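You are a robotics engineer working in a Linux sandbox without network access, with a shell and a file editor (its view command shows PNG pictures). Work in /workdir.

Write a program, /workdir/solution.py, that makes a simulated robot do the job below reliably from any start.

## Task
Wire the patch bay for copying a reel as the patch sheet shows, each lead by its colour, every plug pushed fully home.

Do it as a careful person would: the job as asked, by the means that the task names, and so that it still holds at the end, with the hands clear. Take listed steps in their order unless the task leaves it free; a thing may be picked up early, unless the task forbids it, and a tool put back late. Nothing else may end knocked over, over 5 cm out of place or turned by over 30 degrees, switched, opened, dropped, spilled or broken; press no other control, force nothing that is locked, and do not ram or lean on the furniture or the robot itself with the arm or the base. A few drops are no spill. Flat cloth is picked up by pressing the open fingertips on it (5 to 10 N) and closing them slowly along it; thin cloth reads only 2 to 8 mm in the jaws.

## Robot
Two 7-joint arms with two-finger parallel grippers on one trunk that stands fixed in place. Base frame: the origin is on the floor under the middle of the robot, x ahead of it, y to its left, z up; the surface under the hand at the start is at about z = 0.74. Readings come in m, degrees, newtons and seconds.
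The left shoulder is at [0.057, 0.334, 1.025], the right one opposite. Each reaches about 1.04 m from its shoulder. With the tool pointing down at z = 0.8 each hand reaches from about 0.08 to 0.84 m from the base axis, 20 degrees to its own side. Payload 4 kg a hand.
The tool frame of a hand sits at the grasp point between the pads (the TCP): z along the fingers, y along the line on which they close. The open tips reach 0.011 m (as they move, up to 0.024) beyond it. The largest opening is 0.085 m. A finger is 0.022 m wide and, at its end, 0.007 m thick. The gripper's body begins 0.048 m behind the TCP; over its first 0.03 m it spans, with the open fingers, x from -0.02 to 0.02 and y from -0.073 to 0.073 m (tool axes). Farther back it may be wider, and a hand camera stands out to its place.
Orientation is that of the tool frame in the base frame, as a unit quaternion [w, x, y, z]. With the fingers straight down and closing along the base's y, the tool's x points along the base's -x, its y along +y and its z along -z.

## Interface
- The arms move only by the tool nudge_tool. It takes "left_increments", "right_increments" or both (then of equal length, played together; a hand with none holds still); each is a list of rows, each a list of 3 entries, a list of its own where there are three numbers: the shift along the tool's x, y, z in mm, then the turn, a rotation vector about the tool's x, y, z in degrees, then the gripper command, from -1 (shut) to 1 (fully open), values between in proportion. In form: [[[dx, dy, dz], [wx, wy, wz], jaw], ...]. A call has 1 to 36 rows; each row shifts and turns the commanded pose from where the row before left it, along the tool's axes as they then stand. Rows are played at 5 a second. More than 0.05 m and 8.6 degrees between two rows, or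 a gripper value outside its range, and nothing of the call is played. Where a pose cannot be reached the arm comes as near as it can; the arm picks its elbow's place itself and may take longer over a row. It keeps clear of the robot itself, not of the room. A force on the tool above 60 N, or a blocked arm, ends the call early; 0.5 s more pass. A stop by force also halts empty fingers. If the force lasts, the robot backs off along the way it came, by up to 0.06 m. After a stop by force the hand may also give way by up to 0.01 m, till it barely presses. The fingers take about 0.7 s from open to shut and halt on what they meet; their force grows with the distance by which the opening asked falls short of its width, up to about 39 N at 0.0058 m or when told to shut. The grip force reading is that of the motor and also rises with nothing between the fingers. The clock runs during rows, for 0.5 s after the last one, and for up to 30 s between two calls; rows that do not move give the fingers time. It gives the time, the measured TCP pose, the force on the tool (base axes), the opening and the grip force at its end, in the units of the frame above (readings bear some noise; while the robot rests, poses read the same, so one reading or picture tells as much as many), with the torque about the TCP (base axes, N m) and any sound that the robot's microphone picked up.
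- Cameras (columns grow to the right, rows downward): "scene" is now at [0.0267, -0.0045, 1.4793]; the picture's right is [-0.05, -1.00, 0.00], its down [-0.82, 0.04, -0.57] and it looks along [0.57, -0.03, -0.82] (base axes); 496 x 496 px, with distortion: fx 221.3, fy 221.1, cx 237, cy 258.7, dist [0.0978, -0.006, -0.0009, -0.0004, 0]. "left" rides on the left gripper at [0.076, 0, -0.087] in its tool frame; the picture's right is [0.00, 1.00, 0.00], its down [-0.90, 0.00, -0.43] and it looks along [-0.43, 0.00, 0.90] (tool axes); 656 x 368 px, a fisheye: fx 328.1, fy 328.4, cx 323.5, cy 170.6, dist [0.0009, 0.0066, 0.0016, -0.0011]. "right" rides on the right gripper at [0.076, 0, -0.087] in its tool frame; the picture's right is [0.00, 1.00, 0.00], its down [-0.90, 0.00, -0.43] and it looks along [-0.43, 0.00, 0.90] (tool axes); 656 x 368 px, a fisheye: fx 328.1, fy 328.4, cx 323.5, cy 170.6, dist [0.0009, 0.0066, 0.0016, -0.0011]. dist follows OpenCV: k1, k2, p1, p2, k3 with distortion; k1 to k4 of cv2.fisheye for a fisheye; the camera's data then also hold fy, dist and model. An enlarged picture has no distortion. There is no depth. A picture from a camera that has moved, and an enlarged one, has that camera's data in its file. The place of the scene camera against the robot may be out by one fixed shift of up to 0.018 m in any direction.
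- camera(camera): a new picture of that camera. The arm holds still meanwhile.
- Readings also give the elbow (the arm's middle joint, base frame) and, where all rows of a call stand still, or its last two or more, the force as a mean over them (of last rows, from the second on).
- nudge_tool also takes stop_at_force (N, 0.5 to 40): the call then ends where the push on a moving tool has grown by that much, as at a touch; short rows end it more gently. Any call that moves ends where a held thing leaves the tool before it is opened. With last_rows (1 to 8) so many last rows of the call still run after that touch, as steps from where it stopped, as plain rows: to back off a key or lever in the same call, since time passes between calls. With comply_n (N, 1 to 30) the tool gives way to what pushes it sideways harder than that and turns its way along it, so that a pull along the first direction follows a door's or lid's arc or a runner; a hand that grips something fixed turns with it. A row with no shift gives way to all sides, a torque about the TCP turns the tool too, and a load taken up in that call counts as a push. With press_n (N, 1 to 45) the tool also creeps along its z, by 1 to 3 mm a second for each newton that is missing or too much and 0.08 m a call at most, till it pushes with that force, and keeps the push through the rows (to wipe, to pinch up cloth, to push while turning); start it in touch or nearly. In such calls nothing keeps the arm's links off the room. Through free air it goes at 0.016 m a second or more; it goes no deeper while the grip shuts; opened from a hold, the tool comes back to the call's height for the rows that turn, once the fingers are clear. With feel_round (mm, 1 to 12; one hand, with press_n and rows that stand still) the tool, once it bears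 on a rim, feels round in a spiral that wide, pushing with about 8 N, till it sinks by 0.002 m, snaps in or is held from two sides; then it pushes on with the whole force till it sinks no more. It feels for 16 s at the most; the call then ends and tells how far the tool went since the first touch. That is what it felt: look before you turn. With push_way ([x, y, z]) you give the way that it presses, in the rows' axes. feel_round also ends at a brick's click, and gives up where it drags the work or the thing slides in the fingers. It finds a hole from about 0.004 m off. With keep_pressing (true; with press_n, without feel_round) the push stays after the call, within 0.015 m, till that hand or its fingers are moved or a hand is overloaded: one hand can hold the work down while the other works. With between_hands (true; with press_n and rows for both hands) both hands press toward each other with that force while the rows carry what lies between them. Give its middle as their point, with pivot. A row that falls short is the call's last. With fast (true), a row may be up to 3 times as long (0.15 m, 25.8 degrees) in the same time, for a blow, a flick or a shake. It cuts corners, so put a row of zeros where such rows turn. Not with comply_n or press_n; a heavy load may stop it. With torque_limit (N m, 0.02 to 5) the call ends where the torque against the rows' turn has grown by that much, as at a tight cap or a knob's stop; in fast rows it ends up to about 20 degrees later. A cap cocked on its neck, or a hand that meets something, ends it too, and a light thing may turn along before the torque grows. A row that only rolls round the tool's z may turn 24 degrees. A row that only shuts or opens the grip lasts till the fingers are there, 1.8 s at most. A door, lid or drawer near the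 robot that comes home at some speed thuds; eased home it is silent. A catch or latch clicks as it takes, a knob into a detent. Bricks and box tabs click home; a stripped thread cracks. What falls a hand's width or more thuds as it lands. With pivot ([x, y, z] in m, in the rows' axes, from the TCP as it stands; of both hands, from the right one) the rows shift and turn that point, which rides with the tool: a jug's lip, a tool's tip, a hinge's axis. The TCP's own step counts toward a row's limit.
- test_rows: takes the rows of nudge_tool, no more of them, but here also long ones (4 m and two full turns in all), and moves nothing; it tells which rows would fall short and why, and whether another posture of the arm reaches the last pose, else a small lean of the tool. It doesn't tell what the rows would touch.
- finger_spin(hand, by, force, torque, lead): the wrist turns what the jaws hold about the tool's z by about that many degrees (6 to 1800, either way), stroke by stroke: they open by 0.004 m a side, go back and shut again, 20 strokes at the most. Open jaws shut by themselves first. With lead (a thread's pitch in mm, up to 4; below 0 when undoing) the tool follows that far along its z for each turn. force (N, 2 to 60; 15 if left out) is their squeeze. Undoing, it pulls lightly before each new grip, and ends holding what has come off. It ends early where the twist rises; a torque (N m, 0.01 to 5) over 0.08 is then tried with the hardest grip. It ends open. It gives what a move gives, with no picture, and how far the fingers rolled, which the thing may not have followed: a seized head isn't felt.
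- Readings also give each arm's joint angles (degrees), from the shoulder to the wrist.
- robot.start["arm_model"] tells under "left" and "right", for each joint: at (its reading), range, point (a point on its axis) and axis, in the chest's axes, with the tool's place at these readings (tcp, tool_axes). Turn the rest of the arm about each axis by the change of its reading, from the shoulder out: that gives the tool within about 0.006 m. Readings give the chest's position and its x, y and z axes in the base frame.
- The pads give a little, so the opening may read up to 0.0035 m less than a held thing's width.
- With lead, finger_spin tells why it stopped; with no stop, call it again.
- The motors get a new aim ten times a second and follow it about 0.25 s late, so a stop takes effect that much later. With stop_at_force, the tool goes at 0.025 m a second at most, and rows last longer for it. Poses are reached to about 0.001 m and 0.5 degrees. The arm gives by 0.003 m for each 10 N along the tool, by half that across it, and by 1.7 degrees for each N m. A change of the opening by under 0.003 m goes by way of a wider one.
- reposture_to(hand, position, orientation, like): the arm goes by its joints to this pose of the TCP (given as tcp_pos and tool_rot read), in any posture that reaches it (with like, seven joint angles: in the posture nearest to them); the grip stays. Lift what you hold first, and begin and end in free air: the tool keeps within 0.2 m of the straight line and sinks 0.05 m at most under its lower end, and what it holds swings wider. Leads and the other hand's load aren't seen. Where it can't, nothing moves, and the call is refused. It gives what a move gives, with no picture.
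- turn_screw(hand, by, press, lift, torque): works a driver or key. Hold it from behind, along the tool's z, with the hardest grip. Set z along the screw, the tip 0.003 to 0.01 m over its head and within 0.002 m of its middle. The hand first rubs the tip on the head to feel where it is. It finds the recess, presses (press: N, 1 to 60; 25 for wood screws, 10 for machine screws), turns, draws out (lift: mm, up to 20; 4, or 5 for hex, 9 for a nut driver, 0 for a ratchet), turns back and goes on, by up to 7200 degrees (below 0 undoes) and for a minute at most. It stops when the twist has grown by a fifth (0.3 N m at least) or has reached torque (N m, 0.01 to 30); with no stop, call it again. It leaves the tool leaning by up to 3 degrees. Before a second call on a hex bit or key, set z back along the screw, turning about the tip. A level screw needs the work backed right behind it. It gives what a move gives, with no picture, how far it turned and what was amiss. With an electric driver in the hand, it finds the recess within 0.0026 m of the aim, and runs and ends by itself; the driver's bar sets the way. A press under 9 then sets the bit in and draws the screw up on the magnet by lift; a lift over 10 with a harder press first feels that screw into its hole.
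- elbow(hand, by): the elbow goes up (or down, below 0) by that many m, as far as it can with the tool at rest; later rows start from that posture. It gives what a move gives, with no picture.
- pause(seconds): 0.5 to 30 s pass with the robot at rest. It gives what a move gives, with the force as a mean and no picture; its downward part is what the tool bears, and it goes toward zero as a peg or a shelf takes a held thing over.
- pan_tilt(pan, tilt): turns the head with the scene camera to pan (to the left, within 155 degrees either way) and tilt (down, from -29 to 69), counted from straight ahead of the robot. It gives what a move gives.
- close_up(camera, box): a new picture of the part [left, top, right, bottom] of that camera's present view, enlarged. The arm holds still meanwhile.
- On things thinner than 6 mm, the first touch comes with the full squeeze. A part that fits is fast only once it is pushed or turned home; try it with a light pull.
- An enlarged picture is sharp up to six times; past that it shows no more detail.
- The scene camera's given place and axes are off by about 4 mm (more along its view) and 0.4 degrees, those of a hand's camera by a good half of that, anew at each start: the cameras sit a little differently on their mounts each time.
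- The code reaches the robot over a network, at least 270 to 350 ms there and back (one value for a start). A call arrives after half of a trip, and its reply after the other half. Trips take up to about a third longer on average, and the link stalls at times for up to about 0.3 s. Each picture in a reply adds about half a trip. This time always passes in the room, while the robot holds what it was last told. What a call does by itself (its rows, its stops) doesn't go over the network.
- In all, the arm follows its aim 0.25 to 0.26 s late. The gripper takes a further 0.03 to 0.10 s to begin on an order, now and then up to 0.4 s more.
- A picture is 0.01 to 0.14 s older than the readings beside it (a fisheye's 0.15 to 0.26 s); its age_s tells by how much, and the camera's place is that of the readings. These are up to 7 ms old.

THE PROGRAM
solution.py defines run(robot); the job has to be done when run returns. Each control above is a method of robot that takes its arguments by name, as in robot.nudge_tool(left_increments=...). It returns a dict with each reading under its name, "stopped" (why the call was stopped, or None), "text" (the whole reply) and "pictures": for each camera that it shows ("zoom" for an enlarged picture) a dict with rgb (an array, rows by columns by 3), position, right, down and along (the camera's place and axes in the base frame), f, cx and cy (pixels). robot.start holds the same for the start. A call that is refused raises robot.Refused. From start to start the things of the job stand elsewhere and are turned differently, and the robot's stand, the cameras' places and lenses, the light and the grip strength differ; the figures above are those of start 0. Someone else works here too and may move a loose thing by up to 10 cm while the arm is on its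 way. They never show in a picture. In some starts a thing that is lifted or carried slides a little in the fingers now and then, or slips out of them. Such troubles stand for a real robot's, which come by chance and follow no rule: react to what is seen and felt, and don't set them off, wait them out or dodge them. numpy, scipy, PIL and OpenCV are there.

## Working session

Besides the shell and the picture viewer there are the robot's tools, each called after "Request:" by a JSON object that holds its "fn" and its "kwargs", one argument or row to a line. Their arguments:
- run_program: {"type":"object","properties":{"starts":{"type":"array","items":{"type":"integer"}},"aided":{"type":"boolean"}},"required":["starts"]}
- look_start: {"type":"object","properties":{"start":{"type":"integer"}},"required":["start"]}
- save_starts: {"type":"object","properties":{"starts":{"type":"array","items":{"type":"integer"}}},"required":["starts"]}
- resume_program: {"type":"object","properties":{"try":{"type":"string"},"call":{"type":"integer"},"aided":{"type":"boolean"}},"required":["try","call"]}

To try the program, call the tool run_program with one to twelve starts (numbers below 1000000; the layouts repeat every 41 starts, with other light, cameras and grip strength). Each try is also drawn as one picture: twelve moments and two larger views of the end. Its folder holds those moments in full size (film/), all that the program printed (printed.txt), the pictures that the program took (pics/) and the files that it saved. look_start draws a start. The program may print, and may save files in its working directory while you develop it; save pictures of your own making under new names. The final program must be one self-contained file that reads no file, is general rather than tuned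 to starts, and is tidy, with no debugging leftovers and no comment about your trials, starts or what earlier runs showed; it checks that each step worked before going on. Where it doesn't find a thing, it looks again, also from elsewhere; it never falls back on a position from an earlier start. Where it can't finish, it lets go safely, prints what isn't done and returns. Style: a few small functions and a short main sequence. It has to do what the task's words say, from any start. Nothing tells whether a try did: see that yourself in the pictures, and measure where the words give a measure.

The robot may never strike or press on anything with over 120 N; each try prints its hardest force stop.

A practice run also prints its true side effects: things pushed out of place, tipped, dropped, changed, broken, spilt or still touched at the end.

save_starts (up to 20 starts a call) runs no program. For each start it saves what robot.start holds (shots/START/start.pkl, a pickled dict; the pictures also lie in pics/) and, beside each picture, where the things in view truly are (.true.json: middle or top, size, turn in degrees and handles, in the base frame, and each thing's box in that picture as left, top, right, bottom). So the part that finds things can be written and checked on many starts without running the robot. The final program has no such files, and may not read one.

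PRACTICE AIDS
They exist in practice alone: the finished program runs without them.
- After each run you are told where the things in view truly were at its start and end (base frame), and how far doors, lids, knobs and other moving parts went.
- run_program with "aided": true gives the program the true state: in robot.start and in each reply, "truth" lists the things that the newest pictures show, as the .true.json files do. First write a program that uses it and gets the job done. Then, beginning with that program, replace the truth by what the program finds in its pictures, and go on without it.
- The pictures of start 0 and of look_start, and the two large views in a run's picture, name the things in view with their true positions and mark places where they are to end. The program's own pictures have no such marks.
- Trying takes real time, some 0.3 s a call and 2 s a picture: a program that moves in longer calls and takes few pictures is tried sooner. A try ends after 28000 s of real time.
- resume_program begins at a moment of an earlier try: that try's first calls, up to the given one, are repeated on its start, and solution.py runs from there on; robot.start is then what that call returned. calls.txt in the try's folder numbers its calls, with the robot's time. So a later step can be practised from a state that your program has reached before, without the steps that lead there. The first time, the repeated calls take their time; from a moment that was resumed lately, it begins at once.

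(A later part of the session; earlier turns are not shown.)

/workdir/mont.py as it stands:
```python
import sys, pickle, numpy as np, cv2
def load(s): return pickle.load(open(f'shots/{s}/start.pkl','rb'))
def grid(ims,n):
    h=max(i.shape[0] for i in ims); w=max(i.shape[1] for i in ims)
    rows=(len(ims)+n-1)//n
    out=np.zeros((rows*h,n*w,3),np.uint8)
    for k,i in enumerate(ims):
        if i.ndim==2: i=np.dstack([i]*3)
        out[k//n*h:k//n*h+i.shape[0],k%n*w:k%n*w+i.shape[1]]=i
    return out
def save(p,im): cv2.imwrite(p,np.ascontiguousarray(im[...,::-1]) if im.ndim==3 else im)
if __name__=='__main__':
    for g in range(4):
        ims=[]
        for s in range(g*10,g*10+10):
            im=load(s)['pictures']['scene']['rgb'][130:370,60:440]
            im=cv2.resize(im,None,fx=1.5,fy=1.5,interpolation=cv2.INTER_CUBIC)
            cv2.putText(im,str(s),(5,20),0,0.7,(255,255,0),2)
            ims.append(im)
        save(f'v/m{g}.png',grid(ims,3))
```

```bash
cd /workdir; cat src/c_robot.py src/d_plan.py src/e_job.py
```

```text
# ---------------------------------------------------------------- the robot

class Camera:
    """One of the robot's cameras, with what has been learnt about its mount and colour cast."""

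    def __init__(self, robot, name):
        self.robot, self.name = robot, name
        self.correction, self.grey = np.zeros(6), np.zeros(2)
        self.refresh()

    def refresh(self):
        self.lens = self.robot.camera(camera=self.name)["pictures"][self.name]
        self.position = self.lens["position"]
        self.axes = np.column_stack([self.lens[k] for k in ("right", "down", "along")])

    def look(self, point, radius):
        """An enlarged view of what lies within that radius of the point."""
        lens, (height, width) = self.lens, self.lens["rgb"].shape[:2]
        seen = (point - self.position) @ self.axes + radius * direction([45, 135, 225, 315]) * 2 ** 0.5
        off = np.linalg.norm(seen[:, :2], axis=1)
        angle = np.arctan2(off, seen[:, 2])
        if lens.get("model") != "fisheye":
            angle = np.tan(np.minimum(angle, 1.1))
        pixels = [lens["cx"], lens["cy"]] + (lens["f"] * angle / off)[:, None] * seen[:, :2]
        low = np.clip(pixels.min(axis=0), 0, [width - 40, height - 40])
        high = np.clip(pixels.max(axis=0), low + 40, [width, height])
        reply = self.robot.close_up(camera=self.name, box=[int(v) for v in (*low, *high)])
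        return View(reply["pictures"]["zoom"], self.correction, self.grey)


class Hand:
    """One arm with its gripper and camera."""

    def __init__(self, robot, side):
        self.robot, self.side, self.sign = robot, side, 1 if side == "left" else -1
        self.reading, self.parked = robot.pause(seconds=0.5), False
        self.opening = self.read("gripper_width")
        self.camera = Camera(robot, side)
        position, axes = self.frame()
        self.mount = (self.camera.position - position) @ axes, axes.T @ self.camera.axes
        self.bay = None

    def read(self, name):
        return self.reading[f"{self.side}_{name}"]

    def frame(self):
        w, x, y, z = self.read("tool_rot")
        return np.array(self.read("tcp_pos")), Rotation.from_quat([x, y, z, w]).as_matrix()

    def pose(self):
        position, axes = self.frame()
        heading = np.degrees(np.arctan2(axes[0, 1], -axes[1, 1]))
        dip = np.degrees(np.arctan2(-axes[2, 2], axes[:, 2] @ direction(heading)))
        return Pose(position, heading, dip)

    def unwound(self, heading):
        """The heading within the turn that the wrist can cover."""
        return wrap(heading + 60 * self.sign) - 60 * self.sign

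    def jaw(self):
        return float(np.clip(2 * self.opening / FULL_OPENING - 1, -1, 1))

    def legs(self, poses):
        """The way through these poses as (start, change) pairs of x, y, z, heading and dip."""
        stations = [np.r_[p.position, self.unwound(p.heading), p.dip] for p in (self.pose(), *poses)]
        return list(zip(stations, np.diff(stations, axis=0)))

    def counts(self, poses, step, turn=7.5):
        """How many rows each leg of the way takes."""
        return [int(max(np.linalg.norm(change[:3]) / step, np.linalg.norm(change[3:]) / turn)) + 1
                for _, change in self.legs(poses)]

    def rows(self, poses, counts):
        (position, axes), rows = self.frame(), []
        for (start, change), count in zip(self.legs(poses), counts):
            for between in start + np.arange(1, count + 1)[:, None] / count * change:
                new_axes = tool_axes(*between[3:])
                spin = Rotation.from_matrix(axes.T @ new_axes).as_rotvec(degrees=True)
                rows.append([(1000 * (between[:3] - position) @ axes).tolist(), spin.tolist(), self.jaw()])
                position, axes = between[:3], new_axes
        return rows

    def play(self, rows, **stops):
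        return play({self: rows}, **stops)

    def move(self, *poses, step=0.04):
        move({self: poses}, step)

    def reaches(self, *poses):
        rows = self.rows(poses, self.counts(poses, 0.2, 40))
        return "short" not in self.robot.test_rows(**{f"{self.side}_increments": rows})["text"]

    def settle(self, pose, within=0.0003):
        """Go to the pose and take out what error is left."""
        for _ in range(4):
            self.move(pose)
            if np.linalg.norm(self.frame()[0] - pose.position) < within:
                break

    def press_down(self, depth, force):
        """Go down slowly until the push has grown by that force; tells whether it did."""
        poses = [self.pose().raised(-depth)]
        return self.play(self.rows(poses, self.counts(poses, 0.002)), stop_at_force=force)

    def grip(self, opening):
        self.opening = opening
        self.play([[[0, 0, 0], [0, 0, 0], self.jaw()]])
        return self.read("gripper_width")

    def look(self, point, radius):
        position, axes = self.frame()
        self.camera.position, self.camera.axes = position + axes @ self.mount[0], axes @ self.mount[1]
        return self.camera.look(point, radius)

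    def viewpoint(self, point, heading, dip, distance):
        """The pose at which the camera faces the point from that distance."""
        offset, axes = self.mount
        return Pose(point - tool_axes(heading, dip) @ (offset + distance * axes[:, 2]), heading, dip)

    def park(self):
        """Go up and out to the side, where the head's camera sees past the arm."""
        if self.parked:
            return
        position, heading, dip = self.pose()
        rest = Pose(np.array([0.35, 0.5 * self.sign, CLEAR_Z]), -90 * self.sign, 70)
        _, axes = self.frame()
        lift = np.array([min(position[0], 0.45), position[1], max(position[2], CLEAR_Z)]) - position
        count = int(np.linalg.norm(lift) / 0.04) + 1
        self.opening = max(self.opening, 0.03)
        self.play([[(1000 * lift @ axes / count).tolist(), [0, 0, 0], self.jaw()]] * count)
        x, y, z, w = Rotation.from_matrix(tool_axes(rest.heading, rest.dip)).as_quat()
        self.reading = self.robot.reposture_to(hand=self.side, position=rest.position.tolist(),
                                               orientation=[w, x, y, z], like=REST_JOINTS)
        self.parked = True


def play(rows, **stops):
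    """Play {hand: rows} together; tells whether they were stopped."""
    leader = next(iter(rows))
    for first in range(0, len(rows[leader]), 36):
        reading = leader.robot.nudge_tool(**{f"{hand.side}_increments": rows[hand][first:first + 36]
                                             for hand in rows}, **stops)
        for hand in rows:
            hand.reading, hand.parked = reading, False
        if reading["stopped"]:
            return True
    return False


def move(ways, step=0.04):
    """Take each hand of {hand: poses} through free air by way of its poses, in step."""
    counts = np.max([hand.counts(poses, step) for hand, poses in ways.items()], axis=0)
    stopped = play({hand: hand.rows(poses, counts) for hand, poses in ways.items()})
    for hand, poses in ways.items():
        if stopped or np.linalg.norm(hand.frame()[0] - poses[-1].position) > 0.015:
            raise Trouble(f"the {hand.side} hand did not get where it was sent")


# ---------------------------------------------------------------- room for the hand

def plug_balls(plug):
    """A plug as balls (x, y, z, radius)."""
    parts = [(a, BARREL_RADIUS) for a in np.linspace(-0.013, 0.013, 7)]
    parts += [(BARREL / 2 + a, PIN_RADIUS) for a in np.linspace(0.004, PIN - 0.003, 6)]
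    parts += [(-BARREL / 2 - a, 0.004) for a in (0.004, 0.009)]
    along, radius = np.array(parts).T
    return np.column_stack([plug.centre + along[:, None] * plug.axis, radius])


def lattice(xs, ys, zs):
    return np.stack(np.meshgrid(xs, ys, zs), axis=-1).reshape(-1, 3)


def balls(points, radius):
    return np.column_stack([points.reshape(-1, 3), np.full(points.size // 3, radius)])


def clearance(pose, opening, obstacles):
    """The least distance between the hand and the balls."""
    pad = opening / 2
    boxes = np.array([[-0.011, pad, -0.013, 0.011, pad + 0.007, 0.024],      # pad
                      [-0.009, pad, -0.013, 0.009, pad + 0.013, 0.020],      # finger
                      [-0.015, pad, -0.035, 0.015, pad + 0.035, -0.012],     # knuckle
                      [-0.020, 0.0, -0.100, 0.020, 0.072, -0.032],           # links and body
                      [-0.055, 0.0, -0.122, 0.000, 0.020, -0.085],           # connector
                      [0.000, 0.0, -0.170, 0.100, 0.046, -0.084],            # cameras
                      [-0.048, 0.0, -0.360, 0.048, 0.048, -0.100]])          # wrist
    own = (obstacles[:, :3] - pose.position) @ tool_axes(pose.heading, pose.dip)
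    own[:, 1] = np.abs(own[:, 1])
    outside = np.maximum(boxes[:, None, :3] - own, own - boxes[:, None, 3:])
    return (np.linalg.norm(np.maximum(outside, 0), axis=2) - obstacles[:, 3]).min()


def grip_pose(plug, heading, tilt, along=0.0):
    """The pose at that heading that holds the plug near the pads' ends, tilted against its axis."""
    lean = wrap(2 * plug.dip(heading)) / 2 if tilt > SLANT else plug.dip(heading)
    sin, cos = np.sin(np.radians(tilt)), np.cos(np.radians(tilt))
    back = 0.024 * cos + 0.011 * sin - 0.014
    above = 0.024 * sin + 0.011 * abs(cos) - BARREL_RADIUS
    offset = along * plug.axis - back * direction(heading, lean) + above * direction(heading, lean - 90)
    return Pose(plug.centre + offset, heading, tilt + lean)


def grips(plug, obstacles, tilts, alongs=(0.0,), turned=False):
    """Grips that have room, best first."""
    obstacles = np.vstack([obstacles, plug_balls(plug)])
    obstacles = obstacles[np.linalg.norm(obstacles[:, :3] - plug.centre, axis=1) < 0.42]
    heading, found = plug.heading + 180 * turned, []
    for rank, (along, tilt) in enumerate(product(alongs, tilts)):
        options = []
        for opening, aside in ((0.034, 0), (0.028, 0), (0.028, 0.003), (0.028, -0.003), (0.021, 0),
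                               (0.021, 0.001), (0.021, -0.001), (0.015, 0)):
            pose = grip_pose(plug, heading, tilt, along).shifted(aside * direction(heading + 90))
            options.append((min(clearance(pose, opening, obstacles), 0.008), opening, pose))
        room, opening, pose = max(options, key=lambda option: option[:2])
        if room > 0.001:
            found.append((min(room, 0.004) - 0.0001 * rank, Grip(plug, pose, opening, tilt, along, turned)))
    return [grip for _, grip in sorted(found, key=lambda pair: -pair[0])]


# ---------------------------------------------------------------- the job

class Job:
    """The robot, and what is known about the things on the table."""

    def __init__(self, robot):
        self.robot = robot
        self.hands = [Hand(robot, "left"), Hand(robot, "right")]
        self.filled = {}

    def park(self):
        for hand in self.hands:
            hand.park()

    def survey(self):
        """Find the bay, learn the cameras' mounts from it, and read the sheet."""
        self.park()
        self.robot.pan_tilt(pan=0, tilt=52)
        self.head = Camera(self.robot, "scene")
        for x, y in ((0.6, -0.02), (0.6, 0.25), (0.6, -0.3), (0.8, 0.0), (0.4, 0.0)):
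            around = np.array([x, y, TABLE_Z + BAY_HEIGHT])
            view = self.head.look(around, 0.28)
            rough = find_bay(view, around, 0.3)
            if rough is not None:
                break
        else:
            raise Trouble("the patch bay is not in sight")
        self.head.grey = np.median(view.tones()[1], axis=(0, 1))
        for hand in self.hands:
            self.calibrate(hand, rough)
        self.bay = self.hands[0].bay
        self.level = self.bay.origin[2] - BAY_HEIGHT + BARREL_RADIUS
        spread = np.r_[[1e-5] * 4, [0.01] * 3, [0.005] * 3]
        self.head.correction = fit_bay_and_camera([(view.picture, ring_pixels(view, rough))], self.bay, spread)[1]
        for x, y, radius in ((0.16, -0.27, 0.33), (0.16, -0.1, 0.4), (0.16, 0.27, 0.33), (0.16, -0.4, 0.4)):
            found = read_sheet(self.head.look(self.bay.to_base([x, y, 0.08]), radius))
            if found:
                self.sheet, self.wiring = found
                return
        raise Trouble("the patch sheet cannot be read")

    def calibrate(self, hand, bay):
        spread, sightings = np.r_[0.02, 0.02, 0.0005, 3, [0.003] * 3, [0.005] * 3], []
        hand.grip(FULL_OPENING)
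        for heading, dip, distance in ((90, 65, 0.33), (60, 50, 0.26), (135, 90, 0.22), (180, 115, 0.30), (180, 100, 0.19)):
            hand.move(hand.viewpoint(bay.origin, bay.turn - heading * hand.sign, dip, distance))
            view = hand.look(bay.origin, 0.15)
            seen = seen if sightings else find_bay(view, bay.origin, 0.2) or bay
            rings = ring_pixels(view, seen)
            if len(rings) >= 4:
                if not sightings:
                    hand.camera.grey = np.median(view.tones()[1], axis=(0, 1))
                sightings.append((view.picture, rings))
                seen, hand.camera.correction = fit_bay_and_camera(sightings, bay, spread)
        if len(sightings) < 3:
            raise Trouble(f"the {hand.side} camera cannot make out the sockets")
        hand.bay = seen
        hand.park()

    def seated(self, socket):
        return Plug(self.bay.to_base(SOCKETS[socket]) + BARREL / 2 * UP, -UP, 1.0)

    def obstacles(self, but=None):
        """What a hand has to keep clear of, as balls."""
        (front, back), (right, left) = BAY_OUTLINE
        bay = lattice(np.linspace(front, back, 16), np.linspace(right, left, 32), np.linspace(-0.045, 0, 5))
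        rear = lattice([REAR + 0.005], np.arange(-0.7, 0.7, 0.025), np.arange(-0.04, 0.23, 0.025))
        sheet = on_sheet(self.sheet, np.linspace(-0.5, 0.5, 21)[:, None] * SHEET_WIDTH,
                         np.linspace(0, SHEET_HEIGHT, 15))
        loose = [plug for plugs in self.loose.values() for plug in plugs
                 if plug.score > 0.75 and np.linalg.norm(plug.centre - but.centre) > 0.01]
        return np.vstack([balls(self.bay.to_base(bay), 0.004), balls(self.bay.to_base(rear), 0.012),
                          balls(sheet, 0.015), *map(plug_balls, loose + [self.seated(k) for k in self.filled])])

    def is_loose(self, plug, colour):
        """Whether what the head's camera sees is neither a seated plug nor behind the bay."""
        ray = unit(plug.centre - self.head.position)
        seated = [self.seated(k).centre for k in self.filled if self.filled[k] == colour]
        return (-0.3 < self.bay.to_own(plug.centre)[0] < REAR
                and all(np.linalg.norm(np.cross(p - plug.centre, ray)) > 0.014 for p in seated))

    def scan(self):
        """Note where the head's camera sees loose plugs and, in front of the bay, cords."""
        self.park()
        self.loose, self.cords = {colour: [] for colour in HUES}, {colour: [] for colour in HUES}
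        strip = self.bay.to_base(lattice(np.arange(-0.24, -0.08, 0.003), np.arange(-0.35, 0.35, 0.003), [-0.047]))
        for y in (0.0, 0.33, -0.33):
            point = self.bay.to_base([-0.07, y, -BAY_HEIGHT])
            view = self.head.look(point, 0.22)
            for colour in HUES:
                search = Search([view], colour, point)
                plugs = [plug for plug in search.plugs([self.level], [0]) if self.is_loose(plug, colour)]
                self.loose[colour] = distinct(self.loose[colour] + plugs)
                self.cords[colour] += list(strip[view.sample(search.likeness[0], strip) > 0.6])
        return self.loose

    def inspect(self, hand, point):
        """Look at what lies round that point from two places, and note the plugs there."""
        views = []
        x, y, _ = self.bay.to_own(point)
        hand.opening = FULL_OPENING
        for shift in (0.0, -0.09):
            below = self.bay.to_base([min(x + 0.03, REAR - 0.1) + shift, y, -BAY_HEIGHT])
            pose = hand.viewpoint(below, -90 * hand.sign, 65, 0.29)
            hand.move(*([pose.raised(0.1)] if hand.parked else []), pose)
            views.append(hand.look(point, 0.09))
        seen = {}
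        for colour in HUES:
            search, seen[colour] = Search(views, colour, point), []
            for plug in search.plugs(self.level + np.arange(0, 0.11, 0.004), [-25, 0, 25, 50, 75]):
                if plug.centre[2] < self.level + 0.004:
                    plug = search.refine(Plug(np.r_[plug.centre[:2], self.level], direction(plug.heading), 0))
                if plug.score > 0.65 and all(np.linalg.norm(self.seated(k).centre - plug.centre) > 0.014
                                             for k in self.filled):
                    seen[colour].append(plug)
            afar = [plug for plug in self.loose[colour] if np.linalg.norm(plug.centre - point) > 0.06]
            self.loose[colour] = distinct(seen[colour] + afar)
        return seen

    def choose_grip(self, hand, plugs):
        """The hand's best grip on one of the plugs: at the slant if there is room, else from above."""
        plugs = sorted(plugs, key=lambda plug: plug.centre[0])
        around = [self.obstacles(but=plug) for plug in plugs]
        for alongs, turned in ((None, False), ([0.0], False), ([0.0], True),
                               ([-0.01, 0.01, 0.032], False), ([-0.01, 0.01, 0.032], True)):
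            for plug, obstacles in zip(plugs, around):
                if alongs is None:
                    lies_well = plug.axis[2] == 0 and abs(wrap(plug.heading + 90 * hand.sign)) < 80
                    options = grips(plug, obstacles, [SLANT]) if lies_well else []
                else:
                    lean = plug.dip(plug.heading) * (-1 if turned else 1)
                    tilts = [np.clip(dip - lean, 50, 130) for dip in (80, 60, 100)]
                    options = grips(plug, obstacles, tilts, alongs, turned)
                for grip in options[:4]:
                    if hand.reaches(grip.pose.raised(0.12), grip.pose):
                        return grip
        return None

    def fetch(self, colour, hands):
        """Take up a plug of that colour at the slant for plugging in; gives the hand."""
        rough = self.scan()[colour][:2 - list(self.filled.values()).count(colour)]
        if not rough:
            raise Trouble(f"no loose {colour} plug is in sight")
        hand = hands or self.hands[int(rough[0].centre[1] < self.bay.origin[1])]
        if not hands and abs(self.bay.to_own(rough[0].centre)[1]) < 0.2:
            hand = self.hands[int(rough[0].axis[1] > 0)]
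        point = rough[0].centre
        for _ in range(3):
            grip = self.choose_grip(hand, self.inspect(hand, point)[colour][:2])
            if grip is None:
                raise Trouble(f"there is no way to grip the {colour} plug")
            self.take(hand, grip, colour)
            if grip.tilt == SLANT:
                return hand
            spot = self.put_down(hand, grip, colour)
            if not grip.turned:
                self.regrip(hand, grip, spot, colour)
                return hand
            hand.grip(0.034)
            hand.move(hand.pose().raised(0.12))
            point = spot.centre
        raise Trouble(f"the {colour} plug does not stay where it is put")

    def take(self, hand, grip, colour):
        hand.opening = grip.opening
        hand.move(grip.pose.raised(0.12), grip.pose.raised(0.045))
        now = Search([hand.look(grip.plug.centre, 0.05)], colour, grip.plug.centre).refine(grip.plug)
        print("  relook", round(now.score, 2), 1000 * (now.centre - grip.plug.centre))
        if now.score < 0.5 or np.linalg.norm(now.centre - grip.plug.centre) > 0.008:
            raise Trouble(f"the {colour} plug has moved")
        hand.settle(grip.pose.raised(0.012), 0.0006)
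        hand.press_down(0.015 if grip.plug.axis[2] == 0 else 0.013, 3)
        self.close(hand, colour, 0.004 if grip.along > BARREL / 2 else 0.012)

    def close(self, hand, colour, least=0.012):
        width = hand.grip(0.0)
        self.held(hand)
        if not least < width < 0.0165:
            raise Trouble(f"the {colour} plug is not in the jaws")

    def held(self, hand):
        position, axes = hand.frame()
        hand.look(position + axes @ (TIP - 0.038 * PLUG_AXIS), 0.045)

    def free_spot(self, hand, colour):
        """Where in front of the bay the held plug is best put down."""
        anchors = [self.seated(k).centre for k in self.filled if self.filled[k] == colour]
        clutter = np.array([p for other in HUES if other != colour for p in self.cords[other]] + [np.zeros(3)])
        options = []
        for x, y in product((-0.165, -0.19), np.arange(-0.24, 0.25, 0.02)):
            spot = Plug(self.bay.to_base([x, y, BARREL_RADIUS - BAY_HEIGHT]),
                        direction(self.bay.turn - 90 * hand.sign), 1.0)
            line = spot.centre + np.linspace(-0.06, 0.05, 12)[:, None] * spot.axis
            room = min(np.linalg.norm(line[:, None] - clutter, axis=2).min(), 0.04)
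            far = np.linalg.norm(anchors[0] - line[0]) if anchors else 0.3 * np.linalg.norm(hand.frame()[0] - line[0])
            options.append((far - 3 * room, spot))
        return min(options, key=lambda option: option[0])[1]

    def put_down(self, hand, grip, colour):
        """Lay the held plug along the bay's front, where it can be gripped at the slant."""
        spot = self.free_spot(hand, colour)
        down = grip_pose(spot, spot.heading + 180 * grip.turned, grip.tilt, grip.along)
        up = hand.pose().raised(0.05)
        out = up._replace(position=np.r_[down.position[0], up.position[1:]])
        hand.move(up, out, down.raised(0.05), down.raised(0.015), step=0.03)
        hand.press_down(0.018, 3)
        return spot

    def regrip(self, hand, grip, spot, colour):
        """Tilt the hand to the slant with the plug lying loose between the pads, and grip again."""
        hand.grip(0.019)
        hand.move(*[grip_pose(spot, spot.heading, tilt).raised(0.003) for tilt in np.linspace(grip.tilt, SLANT, 5)])
        now = Search([hand.look(spot.centre, 0.045)], colour, spot.centre).refine(spot)
        print("  relook", round(now.score, 2), 1000 * (now.centre - spot.centre))
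        hand.settle(grip_pose(spot, spot.heading, SLANT).raised(0.003), 0.0006)
        hand.press_down(0.006, 3)
        self.close(hand, colour)

    def hang(self, holder):
        """Lift the lead until its other plug hangs in front of the bay; gives about where."""
        point = self.bay.to_base([-0.17, 0.0, 0.04])
        heading, up = self.bay.turn - 85 * holder.sign, holder.pose().raised(0.08)
        over = Pose(point + 0.05 * direction(heading) + 0.41 * UP, heading, 0.0)
        holder.move(up, over._replace(position=np.r_[over.position[0], up.position[1], over.position[2]]), step=0.04)
        holder.move(over, step=0.025)
        return point

    def catch(self, hand, point, colour):
        """Grip the hanging plug at the slant."""
        hand.opening, views = FULL_OPENING, []
        for turn, distance in ((150, 0.27), (205, 0.22)):
            pose = hand.viewpoint(point, self.bay.turn - turn * hand.sign, SLANT + 90, distance)
            hand.move(*([pose.raised(0.1)] if hand.parked else []), pose)
            views.append(hand.look(point, 0.08))
        plugs = Search(views, colour, point).plugs(point[2] + np.arange(-0.06, 0.07, 0.003), [90, 75, 60])
        print("  hanging", _fmt(plugs), point)
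        if not plugs:
            raise Trouble(f"the hanging {colour} plug is not in sight")
        plug = plugs[0]
        pose = grip_pose(plug, self.bay.turn - 180 * hand.sign, SLANT)
        hand.opening = 0.04
        hand.move(pose.shifted(0.05 * direction(pose.heading)), pose.shifted(0.02 * direction(pose.heading)))
        hand.settle(pose)
        now = Search([hand.look(plug.centre, 0.045)], colour, plug.centre).refine(plug)
        print("  relook", _fmt(now), 1000 * (now.centre - plug.centre))
        self.close(hand, colour)

    def upright(self, hand, socket):
        """The pose in which the hand best holds the pin's tip at the socket's mouth."""
        seated = [plug_balls(self.seated(k)) for k in self.filled]
        cords = [balls(self.seated(k).centre + 0.04 * UP, 0.003) for k in self.filled]
        obstacles = np.vstack(seated + cords + [np.zeros((1, 4))])
        mouth, options = hand.bay.to_base(SOCKETS[socket]), []
        for turn in range(135, 230, 10):
            heading = self.bay.turn - turn * hand.sign
            pose = Pose(mouth - tool_axes(heading, SLANT + 90) @ TIP, heading, SLANT + 90)
            room = min(clearance(pose.raised(-PIN), 0.024, obstacles), 0.01)
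            options.append((room - abs(turn - 180) / 20000, pose))
        for _, pose in sorted(options, key=lambda option: -option[0]):
            if hand.reaches(pose.raised(0.13), pose.raised(-PIN), pose.withdrawn(0.1)):
                return pose
        raise Trouble(f"the {hand.side} hand cannot reach socket {socket}")

    def insert(self, hand, mouth):
        """Push the plug, which is held over its socket, home; let go and draw back."""
        for offset in PECKS:
            hand.settle(mouth.raised(0.004).shifted(turn_z(mouth.heading) @ [*offset, 0]))
            hand.press_down(0.014, 9)
            depth = mouth.position[2] - hand.frame()[0][2]
            print("peck", offset, round(1000 * depth, 1), hand.read("force"))
            if depth > 0.005:
                break
            hand.move(hand.pose().raised(0.005))
            if offset == PECKS[0]:
                self.held(hand)
        else:
            raise Trouble("the pin does not find its socket")
        hand.press_down(PIN - depth + 0.008, 22)
        print("home", round(1000 * (mouth.position[2] - hand.frame()[0][2]), 1), hand.read("force"), hand.reading.get("heard"))
        hand.grip(0.026)
        hand.move(hand.pose().withdrawn(0.12), step=0.025)
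        hand.park()

    def plug_both(self, colour):
        """One hand lifts the lead by a plug, the other takes the hanging one; each then
        plugs in on its own side."""
        holder = self.fetch(colour, None)
        hand = self.hands[holder is self.hands[0]]
        first, second = sorted(self.wiring[colour], key=lambda k: (-hand.sign * SOCKETS[k][1], k))
        self.catch(hand, self.hang(holder), colour)
        mouth, here = self.upright(hand, first), hand.pose()
        way = [here.raised(mouth.position[2] + 0.13 - here.position[2]), mouth.raised(0.13), mouth.raised(0.02)]
        above = [-0.03, 0.06 * holder.sign, 0.27]
        move({hand: way, holder: [holder.pose()._replace(position=pose.position + above) for pose in way]}, 0.03)
        self.insert(hand, mouth)
        self.filled[first] = colour
        self.held(holder)
        mouth = self.upright(holder, second)
        holder.move(mouth.raised(0.1), mouth.raised(0.02), step=0.03)
        self.insert(holder, mouth)
        self.filled[second] = colour

    def plug_last(self, colour):
        """Plug in the loose end of a lead whose other end is in."""
        socket, = set(self.wiring[colour]) - set(self.filled)
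        hand = self.fetch(colour, self.hands[int(self.seated(socket).centre[1] < 0)])
        mouth = self.upright(hand, socket)
        up = hand.pose().raised(0.13)
        hand.move(up, mouth.raised(0.1), mouth.raised(0.02), step=0.03)
        self.insert(hand, mouth)
        self.filled[socket] = colour


def run(robot):
    job = Job(robot)
    job.survey()
    for colour in ("yellow", "blue", "red", "white", "green"):
        for _ in range(3):
            count = list(job.filled.values()).count(colour)
            try:
                if count < 2:
                    (job.plug_last if count else job.plug_both)(colour)
            except Trouble as trouble:
                print("Not done:", trouble)
                for hand in job.hands:
                    if hand.opening == 0:
                        hand.grip(0.03)
    job.scan()
    print("FILLED", len(job.filled))
```

```bash
cd /workdir; ls runs | tail -8; for s in 0 1; do echo == $s; cut -c1-260 runs/016_start$s/log.txt | grep -v "  pic" | head -70; done
```

```text
014_start1
015_start0
015_start1
015_start2
016_start0
016_start1
016_start2
016_start3
== 0
[4 3] > survey []
[11 16] > calibrate [left, Place([ 0.552 -0.036  0.79 ] -1.00)]
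[12 18]   grip left 0.085 0.0851 0.1 ([0.3502 0.5002 1.1002] h-90 d70) [0.5, 0.1, 0.6] [-87  23 -64  84   2  93 113]
[24 46]   cal Place([ 0.5546 -0.0416  0.7894] -0.09) [ 0.0017  0.0006 -0.0037  0.0005  0.     -0.002 ] [ 0.0696 -0.1207]
[24 46] > calibrate [right, Place([ 0.552 -0.036  0.79 ] -1.00)]
[25 48]   grip right 0.085 0.0852 0.1 ([ 0.3495 -0.5001  1.1   ] h90 d70) [0.2, 0.6, 0.3] [-87  23 -63  84   2  93 114]
[37 72]   cal Place([ 0.5541 -0.0414  0.7906] 0.03) [ 0.0014  0.0007  0.0005 -0.0055 -0.0009 -0.0008] [ 0.0475 -0.1243]
[38 72] > plug_both [yellow]
[38 72] > scan []
[41 72] > inspect [left, [0.3697 0.177  0.7469]]
[45 79] < inspect {yellow: [P([0.4124 0.1882 0.7469] h-74 d-0 s0.98 e[0, 0, 0]), P([0.3702 0.1764 0.7469] h-74 d-0 s0.98 e[1, -1, 0])]} cpu 1.1
[46 79] > take [left, G(P([0.3702 0.1764 0.7469] h-74 d-0 s0.98 e[1, -1, 0]) open 0.034 tilt 30 along 0.0 turned False), yellow]
[48 84]   relook 0.99 [ 0.0825 -1.135   0.    ]
[52 90]   grip left 0.0 0.0149 38.7 ([0.3667 0.189  0.7616] h-74 d30) [-1.1, -1.0, 1.6] [-66  85 -51 136   3  -1 113]
[52 90] > held [left]
[53 90] > hang [left]
[55 97] < hang [ 0.3846 -0.0413  0.8294] cpu 0.0
[55 97] > catch [right, [ 0.3846 -0.0413  0.8294], yellow]
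[59 106]   hanging [] [ 0.3846 -0.0413  0.8294]
[59 106] ! catch the hanging yellow plug is not in sight
[59 106] ! plug_both the hanging yellow plug is not in sight
[59 106] Not done: the hanging yellow plug is not in sight
[60 108]   EXTRA nudge_tool {'heard': 'thud'} None
[60 108]   grip left 0.03 0.0305 0.0 ([ 0.3894 -0.0892  1.2393] h-85 d0) [0.6, 0.5, -0.2] [ -32   61 -106  117  -34   -5   92]
[60 108] > plug_both [yellow]
[60 108] > scan []
[67 121] > inspect [left, [ 0.3649 -0.0779  0.7469]]
[71 130] < inspect {yellow: [P([ 0.365  -0.0784  0.7469] h-58 d-0 s0.98 e[0, -1, -1]), P([ 0.3906 -0.0439  0.7469] h-20 d-0 s0.98 e[0, -1, -3])]} cpu 1.7
[72 130] > take [left, G(P([ 0.3906 -0.0439  0.7469] h-20 d-0 s0.98 e[0, -1, -3]) open 0.028 tilt 30 along 0.0 turned False), yellow]
[74 136]   relook 0.99 [ 0.6306 -0.3893  0.    ]
[80 145]   grip left 0.0 0.0148 39.0 ([ 0.378  -0.0363  0.7617] h-20 d30) [-0.1, -0.3, 0.6] [ 70  63  -8 134 -51 -76 -10]
[80 145] > held [left]
[81 145] > hang [left]
[82 149] ! hang the left hand did not get where it was sent
[82 149] ! plug_both the left hand did not get where it was sent
[82 149] Not done: the left hand did not get where it was sent
[83 150]   EXTRA nudge_tool {'heard': 'thud'} None
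[83 150]   grip left 0.03 0.0302 0.1 ([ 0.3826 -0.039   0.914 ] h-32 d25) [0.4, -0.3, 0.2] [ 33  53 -53 145 -46 -95  27]
[83 150] > plug_both [yellow]
[83 150] > scan []
[88 160] > inspect [left, [ 0.3577 -0.0729  0.7469]]
[92 169] < inspect {yellow: [P([ 0.3576 -0.0728  0.7469] h-62 d-0 s0.99 e[0, -1, -1]), P([ 0.3997 -0.0414  0.7469] h-28 d-0 s0.98 e[0, -1, -1])]} cpu 1.8
[93 169]   test: left hand would fall short: row 2, 3 (row 2: joint 4 at its end (1 is at the shoulder); short by 0.008 m and 5.0 degrees; another posture of the arm r
[94 169] > take [left, G(P([ 0.3576 -0.0728  0.7469] h-62 d-0 s0.99 e[0, -1, -1]) open 0.034 tilt 80 along 0.0 turned False), yellow]
[96 174]   relook 0.97 [-0.0597  0.8056  0.    ]
[102 183]   grip left 0.0 0.0148 38.8 ([ 0.3581 -0.0724  0.7659] h-62 d80) [-0.1, 0.3, 1.9] [ 43  43 -14 106  20  23  -9]
[102 183] > held [left]
[103 183] > put_down [left, G(P([ 0.3576 -0.0728  0.7469] h-62 d-0 s0.99 e[0, -1, -1]) open 0.034 tilt 80 along 0.0 turned False), yellow]
[105 189] < put_down P([ 0.3643 -0.2213  0.7469] h-90 d0 s1.00 e[-51, -13, 0]) cpu 0.0
[105 189] > regrip [left, G(P([ 0.3576 -0.0728  0.7469] h-62 d-0 s0.99 e[0, -1, -1]) open 0.034 tilt 80 along 0.0 turned False), P([ 0.3643 -0.2213  0.7469] h-90 d0 s1.00 e[-51, -13, 0]), yellow]
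[106 190]   grip left 0.019 0.0197 0.0 ([ 0.3625 -0.2202  0.7656] h-90 d80) [0.6, -0.4, 0.7] [ 46  57 -25  75  23  44  16]
[108 193]   relook 0.91 [-0.0267  0.2491  0.    ]
[114 200]   grip left 0.0 0.0149 38.5 ([ 0.3642 -0.2098  0.7618] h-90 d30) [-0.9, 0.1, 0.3] [ 15  71 -39 111  38 -30  30]
[114 200] > held [left]
[115 200] > hang [left]
[117 206] < hang [ 0.3846 -0.0413  0.8294] cpu 0.0
[117 206] > catch [right, [ 0.3846 -0.0413  0.8294], yellow]
[121 215]   hanging [P([ 0.4114 -0.0271  0.8214] h8 d84 s0.60 e[53, 33, -22])] [ 0.3846 -0.0413  0.8294]
[127 222]   relook P([ 0.3976 -0.0365  0.8214] h64 d78 s0.46 e[9, 1, -21]) [-13.7962  -9.4189   0.    ]
[128 224]   grip right 0.0 0.0144 39.7 ([ 0.3963 -0.0273  0.8321] h-180 d127) [-0.3, 0.5, 0.4] [ 38  39 -35 126  92  54  34]
[128 224] > held [right]
[129 224] > upright [right, 11]
[130 224]   test: right hand would fall short: row 2 (row 2: the arm would meet the other arm; short by 0.052 m and 2.0 degrees; another posture of the arm reaches the 
[131 224] < upright ([ 0.5101 -0.1601  0.8499] h185 d120) cpu 0.0
[132 229] > insert [right, ([ 0.5101 -0.1601  0.8499] h185 d120)]
[137 236] peck (0.0, 0.0) 10.5 [-0.3, -0.2, -0.8]
[138 239] home 24.6 [0.1, -0.3, 2.2] None
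[139 241]   grip right 0.026 0.0268 1.0 ([ 0.5109 -0.159   0.8244] h-175 d120) [-0.2, -0.1, 0.6] [ 12  34 -22 126 106  23  56]
[142 249] > held [left]
[143 249] > upright [left, 3]
== 1
[4 3] > survey []
[11 28] > calibrate [left, Place([0.632 0.063 0.79 ] 0.00)]
[12 30]   grip left 0.085 0.0851 0.1 ([0.3504 0.4997 1.1   ] h-90 d70) [0.3, -0.4, 0.1] [-87  22 -63  85   2  93 114]
[24 55]   cal Place([0.6549 0.0587 0.7901] -0.13) [0.0012 0.0011 0.0015 0.0016 0.0017 0.0046] [ 0.0174 -0.1051]
[24 55] > calibrate [right, Place([0.632 0.063 0.79 ] 0.00)]
[25 56]   grip right 0.085 0.0853 0.1 ([ 0.3499 -0.5002  1.1   ] h90 d70) [0.1, 1.1, 1.0] [-87  23 -64  85   2  93 114]
[37 83]   cal Place([0.6542 0.0589 0.7903] 0.12) [ 0.0017  0.0019 -0.0009  0.0001 -0.0003  0.0014] [-0.004  -0.0953]
[38 83] > plug_both [yellow]
[38 83] > scan []
[41 83] > inspect [left, [0.4403 0.2956 0.7476]]
[45 91] < inspect {yellow: [P([0.4394 0.2955 0.7476] h-94 d-0 s0.98 e[0, 1, 1]), P([0.4833 0.2928 0.7476] h-94 d-0 s0.98 e[0, 0, 1])]} cpu 1.2
[46 91] > take [left, G(P([0.4394 0.2955 0.7476] h-94 d-0 s0.98 e[0, 1, 1]) open 0.034 tilt 30 along 0.0 turned False), yellow]
[48 96]   relook 0.99 [ 0.0211 -1.3353  0.    ]
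[54 105]   grip left 0.0 0.0146 36.8 ([0.4402 0.3086 0.7617] h-94 d30) [-1.3, 1.3, 2.3] [-63  80 -52  99   5  52 117]
[54 105] > held [left]
[55 105] > hang [left]
[57 112] < hang [0.4849 0.0591 0.8301] cpu 0.0
[57 112] > catch [right, [0.4849 0.0591 0.8301], yellow]
[61 120]   hanging [] [0.4849 0.0591 0.8301]
[61 120] ! catch the hanging yellow plug is not in sight
[61 120] ! plug_both the hanging yellow plug is not in sight
[61 120] Not done: the hanging yellow plug is not in sight
[62 122]   EXTRA nudge_tool {'heard': 'thud'} None
[62 122]   grip left 0.03 0.0307 0.0 ([0.4931 0.0087 1.2362] h-85 d-0) [0.0, -0.2, 0.6] [-45  54 -89 103 -50  31 107]
[62 122] > plug_both [yellow]
[62 122] > scan []
[63 123]   EXTRA nudge_tool {'heard': 'thud, thud'} None
[69 134] ! plug_both no loose yellow plug is in sight
[69 134] Not done: no loose yellow plug is in sight
[69 134] > plug_both [yellow]
[69 134] > scan []
[72 134] ! plug_both no loose yellow plug is in sight
[72 134] Not done: no loose yellow plug is in sight
[72 134] > plug_both [blue]
[72 134] > scan []
[75 134] > inspect [right, [ 0.4536 -0.0407  0.7476]]
[79 147] < inspect {blue: [P([ 0.4538 -0.0403  0.7476] h96 d-0 s0.98 e[0, 0, 1]), P([ 0.4922 -0.0365  0.7476] h103 d-0 s0.97 e[0, 0, 0])]} cpu 1.5
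[80 147] > take [right, G(P([ 0.4538 -0.0403  0.7476] h96 d-0 s0.98 e[0, 0, 1]) open 0.028 tilt 30 along 0.0 turned False), blue]
[82 152]   relook 0.97 [0.0907 1.056  0.    ]
[87 160]   grip right 0.0 0.0144 36.2 ([ 0.4547 -0.0522  0.7618] h96 d30) [-0.8, -0.1, 0.5] [-36  86 -61 107  15  21  92]
[87 160] > held [right]
[88 160] > hang [right]
[90 166] < hang [0.4849 0.0591 0.8301] cpu 0.0
[90 166] > catch [left, [0.4849 0.0591 0.8301], blue]
[94 173]   hanging [] [0.4849 0.0591 0.8301]
[94 173] ! catch the hanging blue plug is not in sight
[94 173] ! plug_both the hanging blue plug is not in sight
[94 173] Not done: the hanging blue plug is not in sight
[95 175]   EXTRA nudge_tool {'heard': 'thud'} None
[95 175]   grip right 0.03 0.0304 0.1 ([0.4921 0.1076 1.2394] h85 d-0) [-0.6, 0.6, 0.9] [-26  64 -98  99 -11  10  73]
[95 175] > plug_both [blue]
[95 175] > scan []
[102 188] > inspect [right, [0.4448 0.1701 0.7476]]
[106 197] < inspect {blue: [P([0.4441 0.1701 0.7476] h77 d-0 s0.99 e[-1, 1, 0]), P([0.5281 0.1381 0.7476] h66 d-0 s0.82 e[0, 0, 0])]} cpu 1.8
[107 197] > take [right, G(P([0.4441 0.1701 0.7476] h77 d-0 s0.99 e[-1, 1, 0]) open 0.034 tilt 30 along 0.0 turned False), blue]
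[109 202]   relook 0.97 [0.676 0.712 0.   ]
[115 211]   grip right 0.0 0.0146 36.6 ([0.439  0.1587 0.7618] h77 d30) [-0.7, 1.0, 2.7] [  6  72 -42 114  23 -33  43]
[115 211] > held [right]
[116 211] > hang [right]
[118 216] < hang [0.4849 0.0591 0.8301] cpu 0.0
[118 216] > catch [left, [0.4849 0.0591 0.8301], blue]
[122 224]   hanging [] [0.4849 0.0591 0.8301]
[122 224] ! catch the hanging blue plug is not in sight
[122 224] ! plug_both the hanging blue plug is not in sight
[122 224] Not done: the hanging blue plug is not in sight
[123 226]   EXTRA nudge_tool {'heard': 'thud'} None
[123 226]   grip right 0.03 0.0306 0.0 ([0.4865 0.1096 1.2384] h85 d0) [-0.2, 0.5, -0.1] [ -25   68 -103  100   33   10   32]
[123 226] > plug_both [blue]
[123 226] > scan []
[130 238] > inspect [right, [0.498  0.1166 0.7476]]
```

```bash
cd /workdir; cat off.py gp.py; ls runs/016_start0 | head -50; python gp.py v/a.png 4 400 runs/016_start{0,1}/0*_catch_*.pkl 2>&1 | tail -3
```

```text
import pickle,glob,sys,time
exec(''.join(open(f).read() for f in sorted(glob.glob('/workdir/src/*.py'))))
np.set_printoptions(suppress=True,precision=4,linewidth=200)
from mont import grid,save
def V(f):
    f=glob.glob(f+'*.pkl')[0] if not f.endswith('pkl') else f
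    p=pickle.load(open(f,'rb')); return View(p,p['correction'],p['grey'])
def truth(v): return np.array([t['centre'] for t in v.picture['truth'] or [] if t['name']=='jack plug']).reshape(-1,3)
import sys, cv2, numpy as np, pickle
from mont import grid, save
out,n,sc=sys.argv[1],int(sys.argv[2]),float(sys.argv[3])
ims=[]
for f in sys.argv[4:]:
    im=pickle.load(open(f,'rb'))['rgb'] if f.endswith('pkl') else cv2.imread(f)[...,::-1]
    k=sc/im.shape[1]
    im=cv2.resize(np.ascontiguousarray(im),None,fx=k,fy=k,interpolation=cv2.INTER_AREA if k<1 else cv2.INTER_CUBIC)
    cv2.putText(im,f.split('/')[-1][:-4],(3,14),0,0.45,(255,255,0),1); ims.append(im)
save(out,grid(ims,n))
001_survey_s.pkl
002_calibrate_l.pkl
003_calibrate_l.pkl
004_calibrate_l.pkl
005_calibrate_l.pkl
006_calibrate_l.pkl
007_calibrate_r.pkl
008_calibrate_r.pkl
009_calibrate_r.pkl
010_calibrate_r.pkl
011_calibrate_r.pkl
012_survey_s.pkl
013_scan_s.pkl
014_scan_s.pkl
015_scan_s.pkl
016_inspect_l.pkl
017_inspect_l.pkl
018_take_l.pkl
019_held_l.pkl
020_catch_r.pkl
021_catch_r.pkl
022_scan_s.pkl
023_scan_s.pkl
024_scan_s.pkl
025_inspect_l.pkl
026_inspect_l.pkl
027_take_l.pkl
028_held_l.pkl
029_scan_s.pkl
030_scan_s.pkl
031_scan_s.pkl
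032_inspect_l.pkl
033_inspect_l.pkl
034_take_l.pkl
035_held_l.pkl
036_regrip_l.pkl
037_held_l.pkl
038_catch_r.pkl
039_catch_r.pkl
040_catch_r.pkl
041_held_r.pkl
042_held_l.pkl
043_scan_s.pkl
044_scan_s.pkl
045_scan_s.pkl
046_inspect_r.pkl
047_inspect_r.pkl
048_take_r.pkl
049_held_r.pkl
050_catch_l.pkl
```

```bash
cd /workdir; python gp.py v/a.png 4 400 runs/016_start0/0{19,20,21,38,39,40,41,50,51}_*.pkl $(ls runs/016_start1/*_catch_*.pkl | head -7)
```

```text
(no output)
```

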